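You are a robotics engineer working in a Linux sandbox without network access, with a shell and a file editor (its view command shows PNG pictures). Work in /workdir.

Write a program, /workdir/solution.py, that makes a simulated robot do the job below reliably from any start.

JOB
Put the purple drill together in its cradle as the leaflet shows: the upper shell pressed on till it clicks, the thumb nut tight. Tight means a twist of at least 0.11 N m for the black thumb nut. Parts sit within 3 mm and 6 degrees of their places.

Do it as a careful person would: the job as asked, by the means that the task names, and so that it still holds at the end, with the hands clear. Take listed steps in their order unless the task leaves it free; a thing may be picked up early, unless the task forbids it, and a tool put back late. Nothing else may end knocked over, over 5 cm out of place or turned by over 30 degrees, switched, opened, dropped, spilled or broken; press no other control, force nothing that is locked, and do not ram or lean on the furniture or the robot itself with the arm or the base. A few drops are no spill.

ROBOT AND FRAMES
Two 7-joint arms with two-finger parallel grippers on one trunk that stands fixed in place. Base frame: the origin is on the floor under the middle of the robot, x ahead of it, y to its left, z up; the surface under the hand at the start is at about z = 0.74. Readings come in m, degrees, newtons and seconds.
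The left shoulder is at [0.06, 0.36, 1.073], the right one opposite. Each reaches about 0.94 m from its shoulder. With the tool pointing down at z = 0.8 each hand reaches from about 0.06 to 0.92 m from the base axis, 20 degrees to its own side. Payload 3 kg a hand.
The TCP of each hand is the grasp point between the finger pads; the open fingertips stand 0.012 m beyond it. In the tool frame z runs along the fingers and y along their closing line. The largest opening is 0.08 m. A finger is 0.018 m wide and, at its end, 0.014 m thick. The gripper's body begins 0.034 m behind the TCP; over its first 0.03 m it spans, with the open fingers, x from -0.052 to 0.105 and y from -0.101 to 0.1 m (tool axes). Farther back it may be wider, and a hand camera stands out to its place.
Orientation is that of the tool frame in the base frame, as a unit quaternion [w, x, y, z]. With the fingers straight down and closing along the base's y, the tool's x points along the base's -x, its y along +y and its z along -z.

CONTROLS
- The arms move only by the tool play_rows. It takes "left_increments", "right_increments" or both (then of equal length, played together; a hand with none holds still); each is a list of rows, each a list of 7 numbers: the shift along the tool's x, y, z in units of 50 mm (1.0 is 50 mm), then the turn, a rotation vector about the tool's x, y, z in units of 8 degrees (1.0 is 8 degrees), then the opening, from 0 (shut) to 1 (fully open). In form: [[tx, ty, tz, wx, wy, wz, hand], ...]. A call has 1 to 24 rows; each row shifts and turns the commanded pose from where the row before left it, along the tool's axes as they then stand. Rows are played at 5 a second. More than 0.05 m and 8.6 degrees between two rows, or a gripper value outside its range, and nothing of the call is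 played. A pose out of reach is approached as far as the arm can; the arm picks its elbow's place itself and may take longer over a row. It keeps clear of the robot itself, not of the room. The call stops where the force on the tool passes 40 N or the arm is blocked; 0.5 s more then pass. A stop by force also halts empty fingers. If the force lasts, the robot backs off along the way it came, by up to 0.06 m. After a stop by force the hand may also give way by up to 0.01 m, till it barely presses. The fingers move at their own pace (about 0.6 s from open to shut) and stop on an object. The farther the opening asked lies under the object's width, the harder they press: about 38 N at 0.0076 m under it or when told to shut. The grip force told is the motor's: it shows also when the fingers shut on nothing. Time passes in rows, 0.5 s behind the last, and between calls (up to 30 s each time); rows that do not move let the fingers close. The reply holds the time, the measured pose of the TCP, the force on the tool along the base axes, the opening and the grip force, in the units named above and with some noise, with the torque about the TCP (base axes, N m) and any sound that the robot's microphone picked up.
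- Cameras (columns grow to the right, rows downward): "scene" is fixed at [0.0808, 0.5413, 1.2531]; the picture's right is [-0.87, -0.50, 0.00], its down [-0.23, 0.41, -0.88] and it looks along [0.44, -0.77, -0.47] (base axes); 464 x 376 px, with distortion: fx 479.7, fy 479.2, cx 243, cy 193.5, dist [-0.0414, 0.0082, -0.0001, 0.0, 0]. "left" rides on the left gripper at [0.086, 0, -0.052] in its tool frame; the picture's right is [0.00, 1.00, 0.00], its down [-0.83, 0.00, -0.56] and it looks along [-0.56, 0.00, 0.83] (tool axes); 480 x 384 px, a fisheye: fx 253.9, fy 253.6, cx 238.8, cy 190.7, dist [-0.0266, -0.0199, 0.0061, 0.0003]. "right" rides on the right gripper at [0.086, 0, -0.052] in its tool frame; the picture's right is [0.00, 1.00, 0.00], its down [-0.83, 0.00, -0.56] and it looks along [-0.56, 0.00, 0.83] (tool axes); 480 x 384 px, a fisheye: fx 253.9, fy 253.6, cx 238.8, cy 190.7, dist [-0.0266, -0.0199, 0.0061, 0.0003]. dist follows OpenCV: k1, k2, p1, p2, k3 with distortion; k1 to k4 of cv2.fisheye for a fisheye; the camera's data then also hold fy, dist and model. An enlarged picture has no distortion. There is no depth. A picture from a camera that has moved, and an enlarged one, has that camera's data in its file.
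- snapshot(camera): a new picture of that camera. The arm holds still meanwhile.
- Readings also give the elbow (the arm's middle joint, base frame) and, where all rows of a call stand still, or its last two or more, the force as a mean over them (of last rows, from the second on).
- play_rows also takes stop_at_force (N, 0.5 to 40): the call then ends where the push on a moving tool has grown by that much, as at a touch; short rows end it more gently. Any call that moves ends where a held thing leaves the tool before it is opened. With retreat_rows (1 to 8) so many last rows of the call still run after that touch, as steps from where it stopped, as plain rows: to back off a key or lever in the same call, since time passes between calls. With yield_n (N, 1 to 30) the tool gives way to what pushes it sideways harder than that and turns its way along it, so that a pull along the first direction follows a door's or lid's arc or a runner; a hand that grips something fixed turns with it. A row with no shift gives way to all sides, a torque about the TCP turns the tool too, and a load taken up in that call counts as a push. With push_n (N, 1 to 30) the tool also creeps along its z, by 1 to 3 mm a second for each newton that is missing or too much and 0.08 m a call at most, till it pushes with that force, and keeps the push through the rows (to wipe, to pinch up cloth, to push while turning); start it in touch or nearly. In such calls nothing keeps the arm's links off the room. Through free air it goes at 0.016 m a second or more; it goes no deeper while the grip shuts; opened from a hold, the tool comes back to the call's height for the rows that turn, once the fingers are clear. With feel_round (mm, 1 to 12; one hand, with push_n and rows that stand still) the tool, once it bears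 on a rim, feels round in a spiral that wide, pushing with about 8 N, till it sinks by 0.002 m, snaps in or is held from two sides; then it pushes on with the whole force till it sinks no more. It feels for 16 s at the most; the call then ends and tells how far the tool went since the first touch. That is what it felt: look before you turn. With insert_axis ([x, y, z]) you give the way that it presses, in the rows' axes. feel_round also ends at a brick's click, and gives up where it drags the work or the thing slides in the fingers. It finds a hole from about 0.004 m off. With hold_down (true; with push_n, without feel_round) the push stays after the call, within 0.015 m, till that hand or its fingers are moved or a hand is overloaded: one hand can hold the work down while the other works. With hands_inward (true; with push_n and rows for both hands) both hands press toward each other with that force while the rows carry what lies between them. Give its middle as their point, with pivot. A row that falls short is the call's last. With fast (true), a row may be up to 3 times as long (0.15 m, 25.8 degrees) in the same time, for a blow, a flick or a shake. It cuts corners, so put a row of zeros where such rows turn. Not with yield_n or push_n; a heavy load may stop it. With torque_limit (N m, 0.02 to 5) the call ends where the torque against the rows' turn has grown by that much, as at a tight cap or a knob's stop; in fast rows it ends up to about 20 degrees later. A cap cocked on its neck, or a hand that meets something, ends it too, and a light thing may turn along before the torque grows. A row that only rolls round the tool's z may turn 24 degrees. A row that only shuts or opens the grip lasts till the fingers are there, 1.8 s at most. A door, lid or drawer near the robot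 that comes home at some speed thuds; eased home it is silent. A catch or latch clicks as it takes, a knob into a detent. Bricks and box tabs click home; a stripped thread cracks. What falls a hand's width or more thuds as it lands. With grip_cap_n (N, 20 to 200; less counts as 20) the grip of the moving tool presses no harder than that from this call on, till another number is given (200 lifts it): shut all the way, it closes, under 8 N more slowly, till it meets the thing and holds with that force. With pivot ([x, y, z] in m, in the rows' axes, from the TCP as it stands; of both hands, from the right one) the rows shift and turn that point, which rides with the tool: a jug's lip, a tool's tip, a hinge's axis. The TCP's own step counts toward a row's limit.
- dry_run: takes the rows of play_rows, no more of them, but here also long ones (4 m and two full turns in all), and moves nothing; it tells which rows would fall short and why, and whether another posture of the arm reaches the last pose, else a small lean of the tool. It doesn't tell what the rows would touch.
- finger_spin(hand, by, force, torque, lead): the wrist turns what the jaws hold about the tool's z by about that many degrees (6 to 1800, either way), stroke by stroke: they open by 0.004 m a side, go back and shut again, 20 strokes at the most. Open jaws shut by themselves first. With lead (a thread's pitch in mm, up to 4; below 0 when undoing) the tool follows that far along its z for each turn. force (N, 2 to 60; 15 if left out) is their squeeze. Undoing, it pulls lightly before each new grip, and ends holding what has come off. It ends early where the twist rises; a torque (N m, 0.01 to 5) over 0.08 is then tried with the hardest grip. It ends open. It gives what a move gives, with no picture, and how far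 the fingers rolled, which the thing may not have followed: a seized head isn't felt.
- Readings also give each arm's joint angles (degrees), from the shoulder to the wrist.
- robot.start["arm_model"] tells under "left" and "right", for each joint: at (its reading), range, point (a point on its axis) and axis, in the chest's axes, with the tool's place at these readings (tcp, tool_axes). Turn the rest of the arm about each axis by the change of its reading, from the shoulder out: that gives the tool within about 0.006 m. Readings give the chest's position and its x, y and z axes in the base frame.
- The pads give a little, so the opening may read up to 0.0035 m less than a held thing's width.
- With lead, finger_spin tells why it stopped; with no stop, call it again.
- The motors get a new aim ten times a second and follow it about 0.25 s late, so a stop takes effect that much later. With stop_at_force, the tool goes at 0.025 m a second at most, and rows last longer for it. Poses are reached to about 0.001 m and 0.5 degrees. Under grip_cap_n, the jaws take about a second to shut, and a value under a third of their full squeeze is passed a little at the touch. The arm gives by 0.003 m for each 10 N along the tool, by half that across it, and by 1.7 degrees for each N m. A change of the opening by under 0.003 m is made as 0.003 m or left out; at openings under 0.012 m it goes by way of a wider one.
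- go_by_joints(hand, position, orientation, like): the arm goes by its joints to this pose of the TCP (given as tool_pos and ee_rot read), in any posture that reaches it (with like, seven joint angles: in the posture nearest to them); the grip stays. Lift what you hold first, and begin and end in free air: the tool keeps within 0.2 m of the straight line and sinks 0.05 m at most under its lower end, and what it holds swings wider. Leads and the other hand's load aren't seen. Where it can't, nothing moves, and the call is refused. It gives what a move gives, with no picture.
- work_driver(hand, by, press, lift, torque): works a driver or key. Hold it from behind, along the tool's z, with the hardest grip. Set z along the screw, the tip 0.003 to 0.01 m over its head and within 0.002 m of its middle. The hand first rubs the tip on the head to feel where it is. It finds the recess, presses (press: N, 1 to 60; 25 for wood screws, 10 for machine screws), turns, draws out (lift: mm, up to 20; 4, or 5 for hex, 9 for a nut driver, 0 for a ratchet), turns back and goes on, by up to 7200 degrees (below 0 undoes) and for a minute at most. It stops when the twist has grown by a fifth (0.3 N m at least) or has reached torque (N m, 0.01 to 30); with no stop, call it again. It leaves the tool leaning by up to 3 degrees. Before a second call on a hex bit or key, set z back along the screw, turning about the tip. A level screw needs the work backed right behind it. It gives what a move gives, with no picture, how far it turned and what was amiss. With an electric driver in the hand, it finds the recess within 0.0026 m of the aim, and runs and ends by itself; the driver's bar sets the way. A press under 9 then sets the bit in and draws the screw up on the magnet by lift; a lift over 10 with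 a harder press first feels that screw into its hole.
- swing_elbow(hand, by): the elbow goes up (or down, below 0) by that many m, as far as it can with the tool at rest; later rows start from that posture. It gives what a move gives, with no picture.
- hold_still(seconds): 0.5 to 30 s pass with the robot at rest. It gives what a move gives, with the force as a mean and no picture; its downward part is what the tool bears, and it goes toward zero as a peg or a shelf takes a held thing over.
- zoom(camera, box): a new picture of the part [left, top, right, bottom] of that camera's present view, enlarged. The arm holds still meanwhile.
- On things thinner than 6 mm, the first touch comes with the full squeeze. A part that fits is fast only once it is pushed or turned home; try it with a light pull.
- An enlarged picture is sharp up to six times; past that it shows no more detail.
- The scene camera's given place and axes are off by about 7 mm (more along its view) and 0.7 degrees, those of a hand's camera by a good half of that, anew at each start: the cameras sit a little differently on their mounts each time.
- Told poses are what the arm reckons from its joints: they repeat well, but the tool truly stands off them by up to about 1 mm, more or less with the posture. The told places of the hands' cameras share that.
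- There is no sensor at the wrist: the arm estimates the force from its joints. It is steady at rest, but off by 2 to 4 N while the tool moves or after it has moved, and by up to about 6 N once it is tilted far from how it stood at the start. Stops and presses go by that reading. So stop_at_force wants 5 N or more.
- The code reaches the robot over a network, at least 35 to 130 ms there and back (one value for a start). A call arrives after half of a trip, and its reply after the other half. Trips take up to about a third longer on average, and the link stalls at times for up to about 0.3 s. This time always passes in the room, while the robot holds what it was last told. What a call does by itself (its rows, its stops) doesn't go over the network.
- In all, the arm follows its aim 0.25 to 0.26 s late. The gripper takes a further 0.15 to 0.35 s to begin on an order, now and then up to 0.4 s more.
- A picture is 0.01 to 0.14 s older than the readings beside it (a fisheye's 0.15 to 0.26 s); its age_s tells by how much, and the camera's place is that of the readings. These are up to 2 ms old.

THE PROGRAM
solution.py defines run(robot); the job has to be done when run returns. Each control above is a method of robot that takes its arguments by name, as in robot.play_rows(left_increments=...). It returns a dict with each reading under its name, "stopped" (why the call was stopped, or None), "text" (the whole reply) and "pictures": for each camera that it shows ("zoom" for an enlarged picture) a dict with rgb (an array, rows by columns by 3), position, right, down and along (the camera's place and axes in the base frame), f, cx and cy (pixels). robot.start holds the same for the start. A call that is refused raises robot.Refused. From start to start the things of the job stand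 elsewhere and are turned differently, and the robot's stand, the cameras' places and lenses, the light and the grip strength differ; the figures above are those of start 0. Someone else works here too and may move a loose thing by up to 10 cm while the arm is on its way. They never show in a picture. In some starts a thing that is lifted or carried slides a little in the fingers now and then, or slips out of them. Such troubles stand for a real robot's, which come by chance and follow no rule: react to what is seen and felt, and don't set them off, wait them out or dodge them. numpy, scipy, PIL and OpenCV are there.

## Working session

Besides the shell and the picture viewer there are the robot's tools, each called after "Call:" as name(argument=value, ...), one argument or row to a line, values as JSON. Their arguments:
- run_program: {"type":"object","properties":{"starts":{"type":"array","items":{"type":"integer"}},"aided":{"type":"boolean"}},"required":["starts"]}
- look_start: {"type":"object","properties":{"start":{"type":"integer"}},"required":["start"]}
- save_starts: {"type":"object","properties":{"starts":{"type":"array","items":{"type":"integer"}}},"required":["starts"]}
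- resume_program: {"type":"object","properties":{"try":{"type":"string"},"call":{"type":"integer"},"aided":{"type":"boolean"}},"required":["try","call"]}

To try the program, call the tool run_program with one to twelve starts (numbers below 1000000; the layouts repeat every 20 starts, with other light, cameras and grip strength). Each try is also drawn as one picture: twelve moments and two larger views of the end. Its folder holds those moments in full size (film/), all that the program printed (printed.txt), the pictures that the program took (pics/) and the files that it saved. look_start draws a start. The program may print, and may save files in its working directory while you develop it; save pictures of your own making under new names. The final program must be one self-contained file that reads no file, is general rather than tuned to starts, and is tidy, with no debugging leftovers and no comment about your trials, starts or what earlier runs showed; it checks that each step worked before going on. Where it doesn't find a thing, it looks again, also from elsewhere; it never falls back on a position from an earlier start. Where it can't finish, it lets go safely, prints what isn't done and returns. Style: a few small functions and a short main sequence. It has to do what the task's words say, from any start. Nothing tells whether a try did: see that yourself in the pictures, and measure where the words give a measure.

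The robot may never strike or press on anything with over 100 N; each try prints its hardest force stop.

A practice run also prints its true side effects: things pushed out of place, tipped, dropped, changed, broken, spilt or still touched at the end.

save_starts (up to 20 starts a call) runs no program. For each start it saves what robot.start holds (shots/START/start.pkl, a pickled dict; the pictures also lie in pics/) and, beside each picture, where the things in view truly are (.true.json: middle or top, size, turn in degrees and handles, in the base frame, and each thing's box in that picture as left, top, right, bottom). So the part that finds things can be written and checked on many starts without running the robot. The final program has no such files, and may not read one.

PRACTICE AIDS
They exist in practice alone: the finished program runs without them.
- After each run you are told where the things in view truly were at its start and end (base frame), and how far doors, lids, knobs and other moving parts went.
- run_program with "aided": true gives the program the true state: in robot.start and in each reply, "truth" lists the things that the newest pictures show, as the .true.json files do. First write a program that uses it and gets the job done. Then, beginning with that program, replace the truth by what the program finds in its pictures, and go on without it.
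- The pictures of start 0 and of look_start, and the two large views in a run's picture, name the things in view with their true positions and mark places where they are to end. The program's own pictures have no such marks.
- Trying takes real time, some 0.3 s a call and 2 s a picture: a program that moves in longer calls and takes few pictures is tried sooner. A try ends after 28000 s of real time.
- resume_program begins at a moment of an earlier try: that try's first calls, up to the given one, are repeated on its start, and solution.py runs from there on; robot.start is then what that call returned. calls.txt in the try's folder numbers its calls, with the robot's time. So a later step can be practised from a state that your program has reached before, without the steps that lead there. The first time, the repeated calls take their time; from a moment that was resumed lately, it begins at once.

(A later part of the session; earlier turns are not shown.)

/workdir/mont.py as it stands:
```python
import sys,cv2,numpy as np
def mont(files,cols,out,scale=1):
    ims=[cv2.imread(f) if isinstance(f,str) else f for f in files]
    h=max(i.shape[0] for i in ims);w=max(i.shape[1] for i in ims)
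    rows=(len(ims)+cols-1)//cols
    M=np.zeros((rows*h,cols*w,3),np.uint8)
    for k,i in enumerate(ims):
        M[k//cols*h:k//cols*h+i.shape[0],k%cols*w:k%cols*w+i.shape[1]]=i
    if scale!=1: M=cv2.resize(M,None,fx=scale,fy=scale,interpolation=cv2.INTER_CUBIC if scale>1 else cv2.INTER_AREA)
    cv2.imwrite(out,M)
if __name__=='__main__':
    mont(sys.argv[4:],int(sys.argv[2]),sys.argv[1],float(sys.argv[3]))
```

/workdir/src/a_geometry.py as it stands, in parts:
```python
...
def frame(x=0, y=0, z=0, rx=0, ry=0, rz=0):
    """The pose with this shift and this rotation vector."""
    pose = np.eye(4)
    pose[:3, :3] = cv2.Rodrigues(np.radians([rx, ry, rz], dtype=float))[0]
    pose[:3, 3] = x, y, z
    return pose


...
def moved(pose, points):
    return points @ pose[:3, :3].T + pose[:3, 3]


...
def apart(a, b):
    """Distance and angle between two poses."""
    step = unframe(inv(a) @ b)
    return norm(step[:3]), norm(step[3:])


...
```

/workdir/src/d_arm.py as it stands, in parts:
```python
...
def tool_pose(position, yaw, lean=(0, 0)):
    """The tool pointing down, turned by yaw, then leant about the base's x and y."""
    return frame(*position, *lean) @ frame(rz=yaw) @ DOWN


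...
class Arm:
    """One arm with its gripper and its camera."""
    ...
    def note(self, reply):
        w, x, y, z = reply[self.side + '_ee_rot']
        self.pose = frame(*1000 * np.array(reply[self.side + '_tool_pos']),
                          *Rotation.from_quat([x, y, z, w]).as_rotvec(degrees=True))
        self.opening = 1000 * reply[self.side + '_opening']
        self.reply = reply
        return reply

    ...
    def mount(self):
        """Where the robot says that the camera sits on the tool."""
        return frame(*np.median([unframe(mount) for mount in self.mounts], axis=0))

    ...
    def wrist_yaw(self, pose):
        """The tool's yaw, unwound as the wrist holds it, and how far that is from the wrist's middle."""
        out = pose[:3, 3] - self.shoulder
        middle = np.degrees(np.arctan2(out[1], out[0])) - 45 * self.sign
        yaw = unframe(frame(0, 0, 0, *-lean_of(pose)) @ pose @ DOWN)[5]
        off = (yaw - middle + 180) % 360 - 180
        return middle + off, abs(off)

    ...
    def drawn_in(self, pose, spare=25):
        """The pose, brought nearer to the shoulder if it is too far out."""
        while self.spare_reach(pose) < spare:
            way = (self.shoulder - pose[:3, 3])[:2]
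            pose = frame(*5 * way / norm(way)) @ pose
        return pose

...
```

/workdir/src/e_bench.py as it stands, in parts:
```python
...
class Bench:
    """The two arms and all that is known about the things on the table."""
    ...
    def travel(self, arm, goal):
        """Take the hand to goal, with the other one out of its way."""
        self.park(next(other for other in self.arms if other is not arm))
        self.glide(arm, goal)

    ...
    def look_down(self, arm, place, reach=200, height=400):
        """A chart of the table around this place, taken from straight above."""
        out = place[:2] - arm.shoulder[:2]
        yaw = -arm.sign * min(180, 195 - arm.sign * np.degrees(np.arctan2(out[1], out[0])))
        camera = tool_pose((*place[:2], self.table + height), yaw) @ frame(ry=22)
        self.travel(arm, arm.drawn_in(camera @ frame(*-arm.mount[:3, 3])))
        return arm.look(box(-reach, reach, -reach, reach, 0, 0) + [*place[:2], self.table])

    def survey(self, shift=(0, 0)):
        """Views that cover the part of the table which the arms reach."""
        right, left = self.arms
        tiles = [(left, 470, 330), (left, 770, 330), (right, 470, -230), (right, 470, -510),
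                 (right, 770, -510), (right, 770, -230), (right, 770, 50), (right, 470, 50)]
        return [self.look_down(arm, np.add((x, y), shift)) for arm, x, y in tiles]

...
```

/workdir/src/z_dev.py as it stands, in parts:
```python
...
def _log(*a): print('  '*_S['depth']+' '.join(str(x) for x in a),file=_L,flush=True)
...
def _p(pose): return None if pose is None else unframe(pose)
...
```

View /workdir/runs/011_start2/film.png

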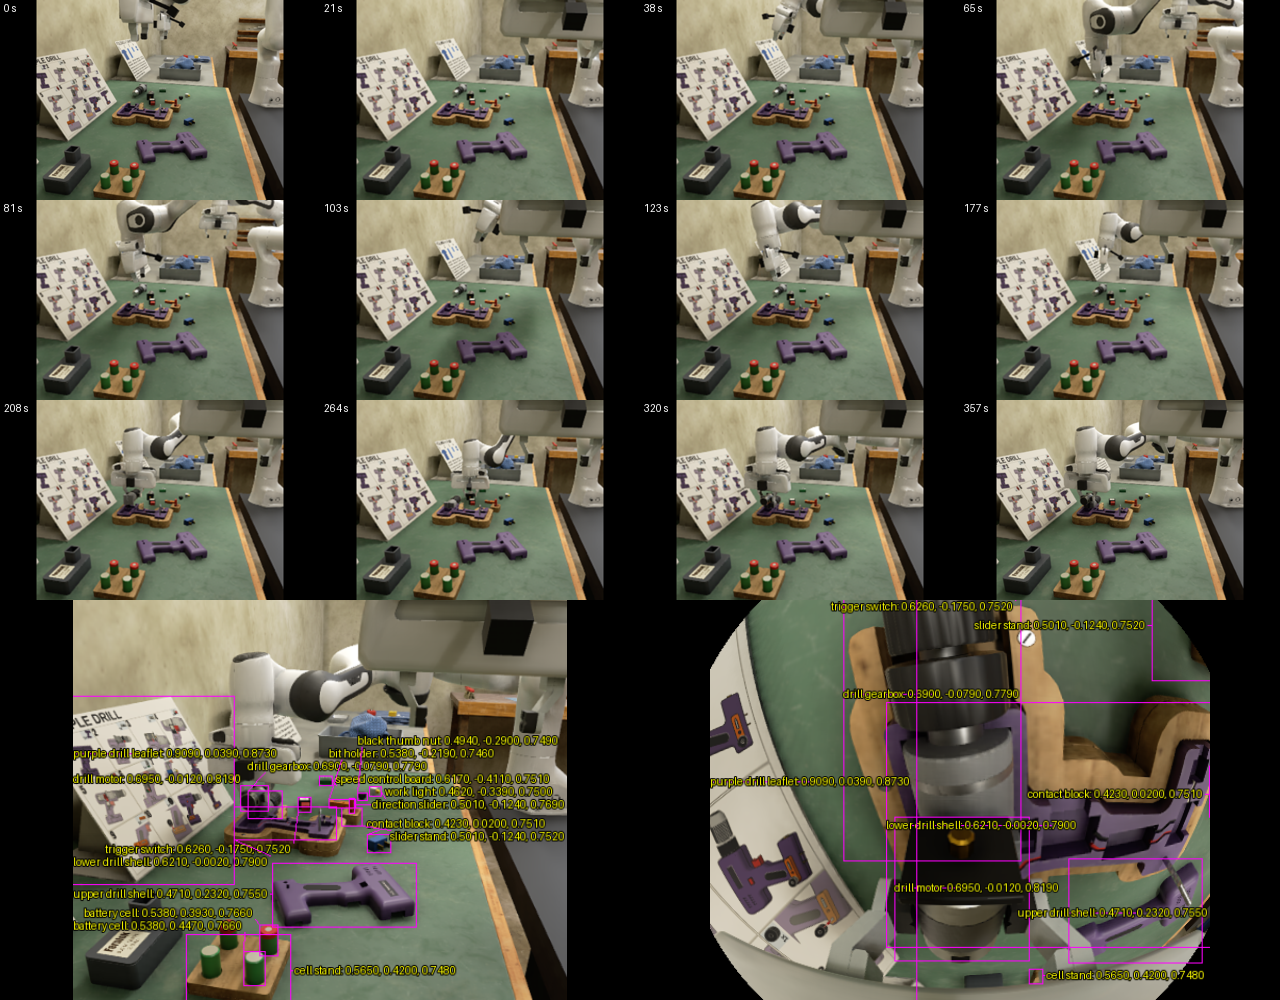

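```bash
cd /workdir && cat > tmp/x.py <<'E'
def _resume(robot):
    b=Bench(robot); R,L=b.arms
    b.shell=frame(621,-3,778,rz=-90)
    def q(a): return np.array(a.reply[a.side+'_joint angles'])
    def look(self,points):
        _log(self.side,_p(self.pose)[:3],f'yaw {self.wrist_yaw(self.pose)[0]:.0f}',q(self),self.reply[self.side+'_elbow'],np.round(apart(self.aim,self.pose),1))
        if SWING:
            r=self.note(robot.swing_elbow(hand=self.side,by=0.3)); _log('      swung',q(self),self.reply[self.side+'_elbow'],np.round(apart(self.aim,self.pose),1),r['stopped'],r['clock'])
    Arm.look=look
    SWING=robot.start['right_joint angles'][1]>-10
    b.survey()
    for arm in L,R:
        for yaw, pitch in (180, 28), (170, -5), (100, 20), (80, -15), (0, 10), (-10, -20), (-55, 0):
            turn = tool_pose((0, 0, 0), -arm.sign * yaw) @ frame(ry=pitch)
            back = moved(turn, np.array([0.42, 0, -0.91])) * 215
            b.travel(arm, arm.drawn_in(frame(*b.shell[:3,3] + back) @ turn @ frame(*-arm.mount[:3, 3]), 40)); arm.look(0)
    for xy,yaw in ((738,-334),84),((656,-266),100),((420,-500),0),((420,20),180):
        b.look_down(R,np.array(xy,float),50,240); b.travel(R,tool_pose((*xy,850),yaw)); R.look(0); b.travel(R,tool_pose((690,20,880),90)); R.look(0)
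    _log(robot.dry_run(right_increments=[[0,0,0,0,0,20,1]])['text'])
E
./mk tmp/x.py
```

```text
(no output)
```

Call:
run_program(
  starts=[2,0],
)

```text
start 2: the program ran to its end; ended at 185 s after 111 calls; force stops 0; side effects: none; picture: runs/012_start2/film.png
truly, at the start (base frame, m): drill motor middle [0.656, -0.266, 0.758], turned 100.0 degrees; drill gearbox middle [0.738, -0.334, 0.762], turned 84.0 degrees; trigger switch middle [0.626, -0.175, 0.752], turned 104.0 degrees; speed control board middle [0.617, -0.411, 0.751], turned 101.0 degrees; contact block middle [0.423, 0.02, 0.751], turned -128.0 degrees; work light middle [0.462, -0.339, 0.75], turned 165.0 degrees; direction slider middle [0.501, -0.124, 0.769], turned -95.0 degrees; bit holder middle [0.538, -0.219, 0.746], turned -9.0 degrees; upper drill shell middle [0.471, 0.232, 0.755], turned 117.0 degrees; black thumb nut middle [0.494, -0.29, 0.749], turned -60.0 degrees; battery cell middle [0.592, 0.393, 0.766], turned 90.0 degrees; battery cell middle [0.538, 0.393, 0.766], turned 90.0 degrees; lower drill shell middle [0.621, -0.003, 0.79], turned -90.0 degrees; slider stand middle [0.501, -0.124, 0.752], turned -95.0 degrees; battery cell middle [0.592, 0.447, 0.766], turned 90.0 degrees; cell stand middle [0.565, 0.42, 0.748], turned -90.0 degrees
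truly, at the end (base frame, m): drill motor middle [0.656, -0.266, 0.758], turned 100.0 degrees; drill gearbox middle [0.738, -0.334, 0.762], turned 84.0 degrees; trigger switch middle [0.626, -0.175, 0.752], turned 104.0 degrees; speed control board middle [0.617, -0.411, 0.751], turned 101.0 degrees; contact block middle [0.423, 0.02, 0.751], turned -128.0 degrees; work light middle [0.462, -0.339, 0.75], turned 165.0 degrees; direction slider middle [0.501, -0.124, 0.769], turned -95.0 degrees; bit holder middle [0.538, -0.219, 0.746], turned -9.0 degrees; upper drill shell middle [0.471, 0.232, 0.755], turned 117.0 degrees; black thumb nut middle [0.494, -0.29, 0.749], turned -60.0 degrees; lower drill shell middle [0.621, -0.003, 0.79], turned -90.0 degrees; purple drill leaflet middle [0.909, 0.039, 0.873], turned -91.0 degrees; slider stand middle [0.501, -0.124, 0.752], turned -95.0 degrees; battery cell middle [0.538, 0.447, 0.766], turned 90.0 degrees; battery cell middle [0.538, 0.393, 0.766], turned 90.0 degrees; cell stand middle [0.565, 0.42, 0.748], turned -90.0 degrees

start 0: the program ran to its end; ended at 167 s after 84 calls; force stops 0; side effects: none; picture: runs/012_start0/film.png
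truly, at the start (base frame, m): drill motor middle [0.779, -0.099, 0.758], turned -78.0 degrees; drill gearbox middle [0.661, -0.386, 0.762], turned -62.0 degrees; trigger switch middle [0.763, -0.22, 0.752], turned 87.0 degrees; speed control board middle [0.425, -0.602, 0.751], turned 86.0 degrees; contact block middle [0.445, -0.104, 0.751], turned 74.0 degrees; work light middle [0.526, -0.388, 0.75], turned -23.0 degrees; direction slider middle [0.455, -0.269, 0.769], turned -62.0 degrees; bit holder middle [0.714, -0.571, 0.746], turned -68.0 degrees; upper drill shell middle [0.579, 0.066, 0.755], turned 44.0 degrees; black thumb nut middle [0.473, -0.439, 0.749], turned 154.0 degrees; slider stand middle [0.455, -0.269, 0.752], turned -62.0 degrees; battery cell middle [0.538, 0.243, 0.766], turned 90.0 degrees; battery cell middle [0.592, 0.243, 0.766], turned 90.0 degrees; lower drill shell middle [0.621, -0.153, 0.79], turned -90.0 degrees; battery cell middle [0.538, 0.297, 0.766], turned 90.0 degrees; cell stand middle [0.565, 0.27, 0.748], turned -90.0 degrees
truly, at the end (base frame, m): drill motor middle [0.779, -0.099, 0.758], turned -78.0 degrees; drill gearbox middle [0.661, -0.386, 0.762], turned -62.0 degrees; trigger switch middle [0.763, -0.22, 0.752], turned 87.0 degrees; speed control board middle [0.425, -0.602, 0.751], turned 86.0 degrees; contact block middle [0.445, -0.104, 0.751], turned 74.0 degrees; work light middle [0.526, -0.388, 0.75], turned -23.0 degrees; direction slider middle [0.455, -0.269, 0.769], turned -62.0 degrees; bit holder middle [0.714, -0.571, 0.746], turned -68.0 degrees; upper drill shell middle [0.579, 0.066, 0.755], turned 44.0 degrees; black thumb nut middle [0.473, -0.439, 0.749], turned 154.0 degrees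; lower drill shell middle [0.621, -0.153, 0.79], turned -90.0 degrees; battery cover middle [0.705, 0.27, 0.776], turned -90.0 degrees; battery cell middle [0.592, 0.243, 0.766], turned 90.0 degrees; battery cell middle [0.538, 0.243, 0.766], turned 90.0 degrees; cell stand middle [0.565, 0.27, 0.748], turned -90.0 degrees; battery cell middle [0.592, 0.297, 0.766], turned 90.0 degrees
```

```bash
cd /workdir && cat runs/012_start2/log.txt runs/012_start0/log.txt | grep -v "^#" | cut -c1-260
```

```text
left [ 408.9  330.1 1059.3] yaw -180 [  26.4  -51.1  -23.6  167.6  -32.2   42.5 -151.8] [-0.1029, 0.478, 1.33] [0.5 0.1]
      swung [  22.   -49.9  -18.9  168.1  -26.6   40.7 -155.7] [-0.1069, 0.4561, 1.3362] [0.5 0.1] None 12.7
left [ 709.   328.7 1058. ] yaw -180 [  34.    10.4  -32.1  116.5    8.3   33.  -182.6] [0.1889, 0.326, 1.3711] [1.  0.3]
      swung [  34.1   10.3  -32.1  116.7    8.2   32.7 -182.5] [0.188, 0.326, 1.3711] [1.2 0.3] None 15.8
right [ 409.9 -229.7 1060.1] yaw 180 [  37.7  -42.4  -16.2  163.3  -30.6   41.3 -135.9] [-0.048, -0.4729, 1.3598] [0.4 0.2]
      swung [  25.2  -41.3   -3.   164.2  -17.1   37.9 -145.6] [-0.0711, -0.4261, 1.365] [0.6 0.2] None 26.1
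right [ 408.7 -504.7 1059.3] yaw 175 [   6.2  -46.9  -34.3  163.4  -28.    39.  -179.4] [-0.1181, -0.4262, 1.3389] [0.8 0.2]
      swung [ -16.   -40.8   -9.2  164.5    2.    35.  -200.6] [-0.0831, -0.333, 1.365] [0.8 0.1] None 29.6
right [ 710.1 -511.3 1058.8] yaw 180 [   1.4   12.3  -15.9  111.8   14.3   35.7 -203.4] [0.2059, -0.3789, 1.3652] [1.2 0.2]
      swung [   1.4   12.3  -15.8  112.    14.3   35.5 -203.4] [0.2051, -0.3791, 1.365] [0.8 0.2] None 32.8
right [ 709.8 -231.4 1059.7] yaw 180 [  19.3   11.    -7.8  113.3   -5.6   34.4 -163.8] [0.197, -0.3242, 1.367] [1.1 0.3]
      swung [  19.2   11.    -7.7  113.3   -5.4   34.4 -164. ] [0.1962, -0.3241, 1.3679] [0.5 0.1] None 35.9
right [ 710.2   48.8 1060. ] yaw 180 [  35.1   31.3   -1.1   81.4  -15.5   50.1 -137.2] [0.2529, -0.2261, 1.3] [1.1 0.3]
      swung [  35.1   31.3   -1.    81.5  -15.4   49.8 -137.3] [0.2529, -0.2261, 1.3] [0.6 0.1] None 38.9
right [ 409.5   48.6 1060.1] yaw 180 [  45.7   -6.7    7.2  132.2  -24.5   43.1 -110.9] [0.0841, -0.3209, 1.3961] [1.1 0.2]
      swung [  45.7   -6.5    7.2  132.   -24.2   43.3 -111.2] [0.084, -0.3201, 1.3958] [1.1 0.3] None 42.0
left [556.4  -3.  906.2] yaw -180 [ 39.2  19.3  -3.9 124.6 -49.7  19.1 -99.4] [0.2051, 0.2491, 1.3439] [0.3 0.2]
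      swung [ 39.1  19.3  -3.9 124.7 -49.6  19.1 -99.6] [0.205, 0.2498, 1.344] [0.5 0.2] None 53.1
left [635.6  -0.5 920.6] yaw -170 [  21.8   34.5   11.5   91.6   -3.9   58.4 -136.3] [0.282, 0.253, 1.2881] [0.6 0.2]
      swung [  21.8   34.4   11.5   91.7   -4.    58.2 -136.2] [0.282, 0.254, 1.288] [0.5 0.2] None 56.6
left [612.7 -48.7 913.2] yaw -100 [ 45.1  40.3  -5.7  82.  -14.5  68.7 -53.3] [0.2541, 0.1769, 1.2607] [0.4 0.1]
      swung [ 45.1  40.3  -5.7  82.1 -14.5  68.7 -53.3] [0.2541, 0.1769, 1.2607] [0.5 0.1] None 61.4
left [614.8  36.6 916.2] yaw -80 [ 24.4  23.5   4.5 113.4  17.4  35.1 -65.2] [0.241, 0.271, 1.3302] [0.7 0.1]
      swung [ 24.4  23.5   4.5 113.4  17.2  35.2 -65.1] [0.241, 0.271, 1.3302] [0.8 0.2] None 65.4
left [642.4  -3.2 919.7] yaw 0 [ 40.9  39.  -13.3  83.6  14.3  67.5  23.5] [0.2701, 0.203, 1.2681] [0.4 0.2]
      swung [ 40.8  39.  -13.2  83.6  14.3  67.5  23.3] [0.2701, 0.203, 1.2681] [0.1 0.2] None 70.5
left [569.5 -12.  912.2] yaw 10 [ 67.2  24.4 -30.  119.4  -7.6  26.5  57.3] [0.1741, 0.196, 1.3312] [0.6 0.1]
      swung [ 50.   22.  -12.9 118.8 -21.8  28.1  67. ] [0.198, 0.224, 1.336] [0.4 0.1] None 74.3
left [618.7  -4.9 920.9] yaw 55 [41.4 30.4 -9.5 98.8  6.5 51.5 84.2] [0.2421, 0.2181, 1.3041] [0.5 0.3]
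      swung [41.4 30.4 -9.5 98.9  6.4 51.4 84.1] [0.2409, 0.218, 1.3051] [0.4 0.3] None 78.2
right [557.7  -3.9 906.9] yaw 180 [  47.7   19.1  -13.2  126.   -43.6   16.9 -103.7] [0.1949, -0.24, 1.3451] [0.8 0.3]
      swung [  47.6   19.1  -13.1  126.1  -43.6   16.9 -103.8] [0.1949, -0.24, 1.3451] [0.6 0.3] None 91.0
right [637.1  -5.4 921.4] yaw 170 [  25.8   33.8    6.1   92.    -0.3   58.3 -139. ] [0.2761, -0.2462, 1.29] [0.5 0.2]
      swung [  25.8   33.6    6.    92.4   -0.4   58.  -139. ] [0.275, -0.246, 1.2911] [0.8 0.2] None 94.6
right [613.4  40.9 914.5] yaw 100 [ 50.2  39.8 -13.   83.9  -9.9  67.2 -55.9] [0.2432, -0.1689, 1.2641] [0.6 0.1]
      swung [ 50.2  39.8 -13.   83.9  -9.9  67.2 -55.9] [0.2432, -0.1689, 1.2641] [0.4 0.2] None 99.3
right [614.3 -43.  915.7] yaw 80 [ 31.1  22.9  -2.9 114.1  22.3  35.4 -68.8] [0.2329, -0.2608, 1.3321] [0.5 0.2]
      swung [ 31.1  23.   -3.  114.   22.1  35.5 -68.7] [0.2329, -0.2608, 1.3321] [0.6 0.1] None 103.3
right [641.3  -4.  920.4] yaw -0 [ 45.3  39.3 -19.5  84.3  18.3  68.5  20.9] [0.2629, -0.1941, 1.2681] [0.8 0.2]
      swung [29.7 37.6  0.7 84.6  4.9 66.7 28. ] [0.2841, -0.2309, 1.2729] [0.3 0.2] None 108.8
right [568.1   6.4 911.1] yaw -10 [ 49.8  21.4 -13.1 119.7 -22.1  27.8  66.7] [0.197, -0.2269, 1.3379] [0.7 0.2]
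      swung [ 49.8  21.4 -13.  119.7 -22.1  27.8  66.7] [0.197, -0.2269, 1.3379] [0.5 0.2] None 112.1
right [618.7   1.2 922.8] yaw -55 [41.5 29.8 -9.8 99.5  6.1 51.2 84.3] [0.24, -0.2201, 1.3069] [0.9 0.1]
      swung [41.5 29.8 -9.8 99.6  6.  51.1 84.2] [0.24, -0.2201, 1.3069] [0.5 0.2] None 116.1
right [ 678.4 -333.7  898.9] yaw 180 [ -19.6   22.    19.4  126.4  -28.6   12.1 -156.1] [0.2489, -0.3979, 1.337] [0.9 0.2]
      swung [ -19.6   22.    19.4  126.4  -28.6   12.1 -156.1] [0.2489, -0.3979, 1.337] [0.6 0.2] None 126.1
right [ 739.  -334.1  850. ] yaw 84 [ -2.3  38.6   5.2  96.4  -4.8  45.3 -79. ] [0.3212, -0.363, 1.2692] [0.7 0.1]
      swung [ -2.3  38.5   5.2  96.5  -4.8  45.2 -79. ] [0.3212, -0.363, 1.2692] [0.6 0.1] None 131.7
right [690.2  20.2 880.2] yaw 90 [ 23.9  46.2   9.8  78.3  -8.7  56.3 -54.4] [0.3141, -0.232, 1.2328] [0.2 0.1]
      swung [ 23.8  46.1   9.9  78.6  -8.6  55.9 -54.5] [0.3141, -0.233, 1.234] [0.4 0.2] None 135.9
right [ 595.2 -266.4  900. ] yaw 180 [  -7.9   11.7   13.3  140.5  -37.7    7.3 -139. ] [0.204, -0.3611, 1.3658] [0.5 0.2]
      swung [  -7.9   11.8   13.4  140.4  -37.5    7.5 -138.8] [0.204, -0.3611, 1.3658] [0.3 0.2] None 141.3
right [ 656.4 -266.   850.2] yaw 100 [ -0.8  28.    9.9 115.5  -7.6  37.  -86. ] [0.2801, -0.3489, 1.3139] [0.3 0.1]
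      swung [ -0.8  28.    9.9 115.5  -7.6  37.  -86.1] [0.2801, -0.3489, 1.3139] [0.5 0.2] None 146.5
right [690.3  19.5 879.5] yaw 90 [ 22.5  46.6  11.6  78.  -10.2  56.7 -53.5] [0.317, -0.2351, 1.2308] [0.5 0.3]
      swung [ 22.4  46.5  11.7  78.2 -10.1  56.4 -53.7] [0.317, -0.2361, 1.2321] [0.6 0.1] None 150.3
right [ 380.5 -462.1  898.8] yaw 168 [  10.6  -19.8  -49.9  173.4  -64.7    4.3 -144.3] [0.0161, -0.4322, 1.3882] [26.2  3.8]
      swung [  10.6  -19.7  -49.8  173.4  -64.7    4.3 -144.3] [0.0161, -0.4322, 1.3882] [26.2  3.8] None 156.6
right [ 428.3 -485.4  848.5] yaw -2 [ 10.2   1.8 -28.4 157.8   4.9  21.3 -20.5] [0.148, -0.3839, 1.3871] [11.8  1.8]
      swung [ 10.2   1.7 -28.4 157.8   4.7  21.3 -20.3] [0.148, -0.3839, 1.3871] [12.   1.7] None 164.8
right [699.8  21.2 881.6] yaw 89 [ 29.7  47.6   1.5  74.9  -0.8  57.6 -58.3] [0.31, -0.2151, 1.2251] [7.  0.6]
      swung [ 29.6  47.6   1.5  74.9  -0.8  57.7 -58.3] [0.31, -0.2151, 1.2251] [7.  0.6] None 171.0
right [362.7  22.7 900.7] yaw 180 [ 43.4   4.4   8.3 144.8 -47.7  23.9 -85.3] [0.128, -0.279, 1.3819] [3.  0.4]
      swung [ 43.4   4.4   8.3 144.8 -47.7  23.9 -85.3] [0.128, -0.279, 1.3819] [3.1 0.4] None 177.3
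right [422.3  21.2 849.8] yaw 180 [  35.5   18.2   10.4  132.2   -6.4   30.2 -128.8] [0.1941, -0.2458, 1.348] [1.8 0.2]
      swung [  35.5   18.1   10.4  132.3   -6.4   30.1 -128.8] [0.1941, -0.2458, 1.348] [1.7 0.2] None 180.4
right [690.   20.5 880.4] yaw 90 [ 36.2  46.   -6.9  78.3   6.2  56.1 -61.9] [0.2949, -0.2, 1.234] [0.4 0.2]
      swung [ 36.3  45.9  -6.9  78.5   6.1  55.8 -62.1] [0.2949, -0.2, 1.234] [0.3 0.2] None 185.2
every row is in reach
END 111 95s
left [ 408.2  329.7 1058.5] yaw -180 [  42.5  -58.4  -38.7  165.7  -49.4   52.2 -139.6] [-0.0789, 0.5571, 1.293] [0.6 0.1]
left [ 708.1  330.9 1059.3] yaw -180 [ 118.2  -22.1 -111.3  114.9  -35.    38.6 -154.3] [0.197, 0.4531, 1.3539] [0.7 0.1]
right [ 409.3 -229.9 1060. ] yaw 180 [  41.2  -43.2  -19.7  163.1  -33.7   42.6 -133.7] [-0.042, -0.486, 1.356] [0.3 0.2]
right [ 409.7 -504.8 1059.5] yaw 175 [  20.5  -55.6  -47.6  161.3  -45.9   47.4 -166.5] [-0.134, -0.497, 1.297] [0.4 0.3]
right [ 708.8 -511.1 1059.9] yaw 180 [ 104.   -27.7 -111.8  110.7  -32.1   39.9 -173.4] [0.176, -0.5099, 1.339] [1.1 0.2]
right [ 709.6 -231.1 1059.6] yaw 180 [ 133.1  -23.3 -116.1  111.   -39.1   42.  -142.8] [0.2221, -0.4251, 1.3493] [0.9 0.2]
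right [ 709.6   29.7 1059.9] yaw 180 [ 163.7  -68.9  -90.1   80.6  -89.    83.8 -114.7] [0.366, -0.3638, 1.187] [14.3  0.1]
right [ 409.3   40.6 1059.2] yaw 180 [147.2 -62.3 -72.7 127.7 -79.8  88.7 -81.1] [0.328, -0.4392, 1.242] [6.7 0.1]
left [557.2  -3.1 906.7] yaw -180 [  63.1   21.3  -27.7  126.7  -31.7   14.  -111.6] [0.1771, 0.214, 1.341] [0.7 0.2]
left [636.5   0.3 920.1] yaw -170 [  35.6   34.2   -5.3   91.5    7.4   58.5 -143.1] [0.264, 0.223, 1.2879] [0.4 0.1]
left [613.5 -47.9 913.8] yaw -100 [ 59.9  43.  -25.6  82.4  -0.4  67.5 -60.7] [0.2261, 0.1439, 1.253] [0.6 0.1]
left [614.   36.3 915.1] yaw -80 [ 43.8  24.3 -15.8 113.   30.4  37.3 -73.3] [0.222, 0.2361, 1.3281] [0.4 0.2]
left [643.   -3.8 919.7] yaw 0 [ 54.5  43.4 -32.1  82.   27.7  71.5  16.8] [0.251, 0.1671, 1.255] [0.4 0.2]
left [570.  -12.1 911.3] yaw 10 [ 85.5  31.8 -48.2 118.9  15.6  27.6  41.3] [0.1378, 0.1518, 1.3121] [0.3 0.3]
left [619.2  -5.8 921.2] yaw 55 [ 70.7  39.3 -44.5  97.5  31.7  56.5  69.3] [0.196, 0.147, 1.2802] [0.2 0.4]
right [556.6  -4.3 906.4] yaw 180 [ 151.2  -48.2 -107.6  121.8  -91.6   55.2  -84.2] [0.319, -0.412, 1.265] [1.2 0.1]
right [636.9  -6.6 920.6] yaw 170 [ 160.6  -64.2 -107.    88.1  -57.7   77.7 -110.2] [0.3639, -0.384, 1.1889] [0.8 0.4]
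right [627.8  11.7 920.8] yaw 140 [163.7 -79.1 -92.2  84.9 -80.9  96.4 -71.8] [0.3818, -0.368, 1.1301] [23.6 29.6]
right [644.4 -58.6 911.8] yaw 98 [143.3 -81.9 -94.1  96.2 -63.5  74.5 -42.4] [0.3611, -0.481, 1.1119] [23.8 14.6]
right [646.4  -8.  920.6] yaw 7 [162.9 -74.  -99.9  78.1 -61.4  89.9  51.3] [0.3779, -0.373, 1.147] [4.7 5.1]
right [570.1  -0.3 913.2] yaw -7 [ 150.6  -59.9 -101.2  114.8  -85.5   67.5   91.9] [0.3449, -0.4279, 1.2172] [4.7 2.6]
right [619.5  -1.3 921.5] yaw -53 [ 157.7  -62.6 -105.4   95.3  -62.2   73.6  118.5] [0.3589, -0.3971, 1.199] [1.4 1.2]
right [ 681.6 -333.1  899.1] yaw 181 [ 109.7  -70.8  -99.   119.5  -94.6   58.3 -127.8] [0.2391, -0.6181, 1.1648] [2.8 0.8]
right [ 739.5 -333.5  849.2] yaw 84 [ 130.   -73.9 -106.2   91.2  -73.6   74.1  -47.7] [0.32, -0.546, 1.1389] [1.2 0.2]
right [693.4  -2.  879.5] yaw 90 [163.7 -88.4 -90.   76.3 -88.2  90.3 -29.9] [0.3858, -0.3701, 1.0821] [15.6  0.2]
right [ 596.5 -272.8  899.3] yaw 180 [ 105.1  -77.5  -92.6  135.1 -103.2   68.8 -115.2] [0.22, -0.6371, 1.1377] [4.9 0.1]
right [ 656.2 -269.6  849.4] yaw 100 [122.4 -82.1 -96.5 109.4 -84.6  81.4 -49. ] [0.2981, -0.5809, 1.1071] [2.6 0.1]
right [688.4   2.7 880.8] yaw 90 [163.6 -86.6 -91.8  77.3 -86.3  88.8 -29.7] [0.3862, -0.37, 1.0889] [12.2  0.4]
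right [ 408.4 -408.2  898.6] yaw 160 [  31.8  -21.1  -57.5  169.2  -69.6   12.2 -119.3] [0.0349, -0.457, 1.3839] [68.5  9.9]
right [ 436.9 -460.2  846.3] yaw -6 [ 30.2   3.3 -43.8 156.6  11.2  23.4 -17.9] [0.1559, -0.37, 1.385] [30.4  4.8]
right [715.5  22.8 883.4] yaw 88 [ 38.8  51.5 -13.1  68.8  12.6  60.9 -63.4] [0.3041, -0.1881, 1.207] [18.1  1.7]
right [368.8  25.6 902. ] yaw 179 [ 64.6   5.  -13.  144.1 -44.1  22.9 -87.6] [0.123, -0.2711, 1.381] [7.6 0.7]
right [423.9  22.8 851.1] yaw 180 [  54.2   18.    -7.4  131.9    5.    30.1 -136.8] [0.1709, -0.2239, 1.3481] [3.4 0.3]
right [691.   20.6 880.8] yaw 90 [ 47.2  48.6 -22.4  77.   19.8  58.6 -68.7] [0.2779, -0.17, 1.225] [1.  0.3]
every row is in reach
END 84 88s
```

```bash
cd /workdir/runs/011_start2 && python ../../mont.py ../../tmp/a.png 3 1 fit001.jpg fit002.jpg fit003.jpg fit005.jpg fit006.jpg fit009.jpg
```

```text
(no output)
```

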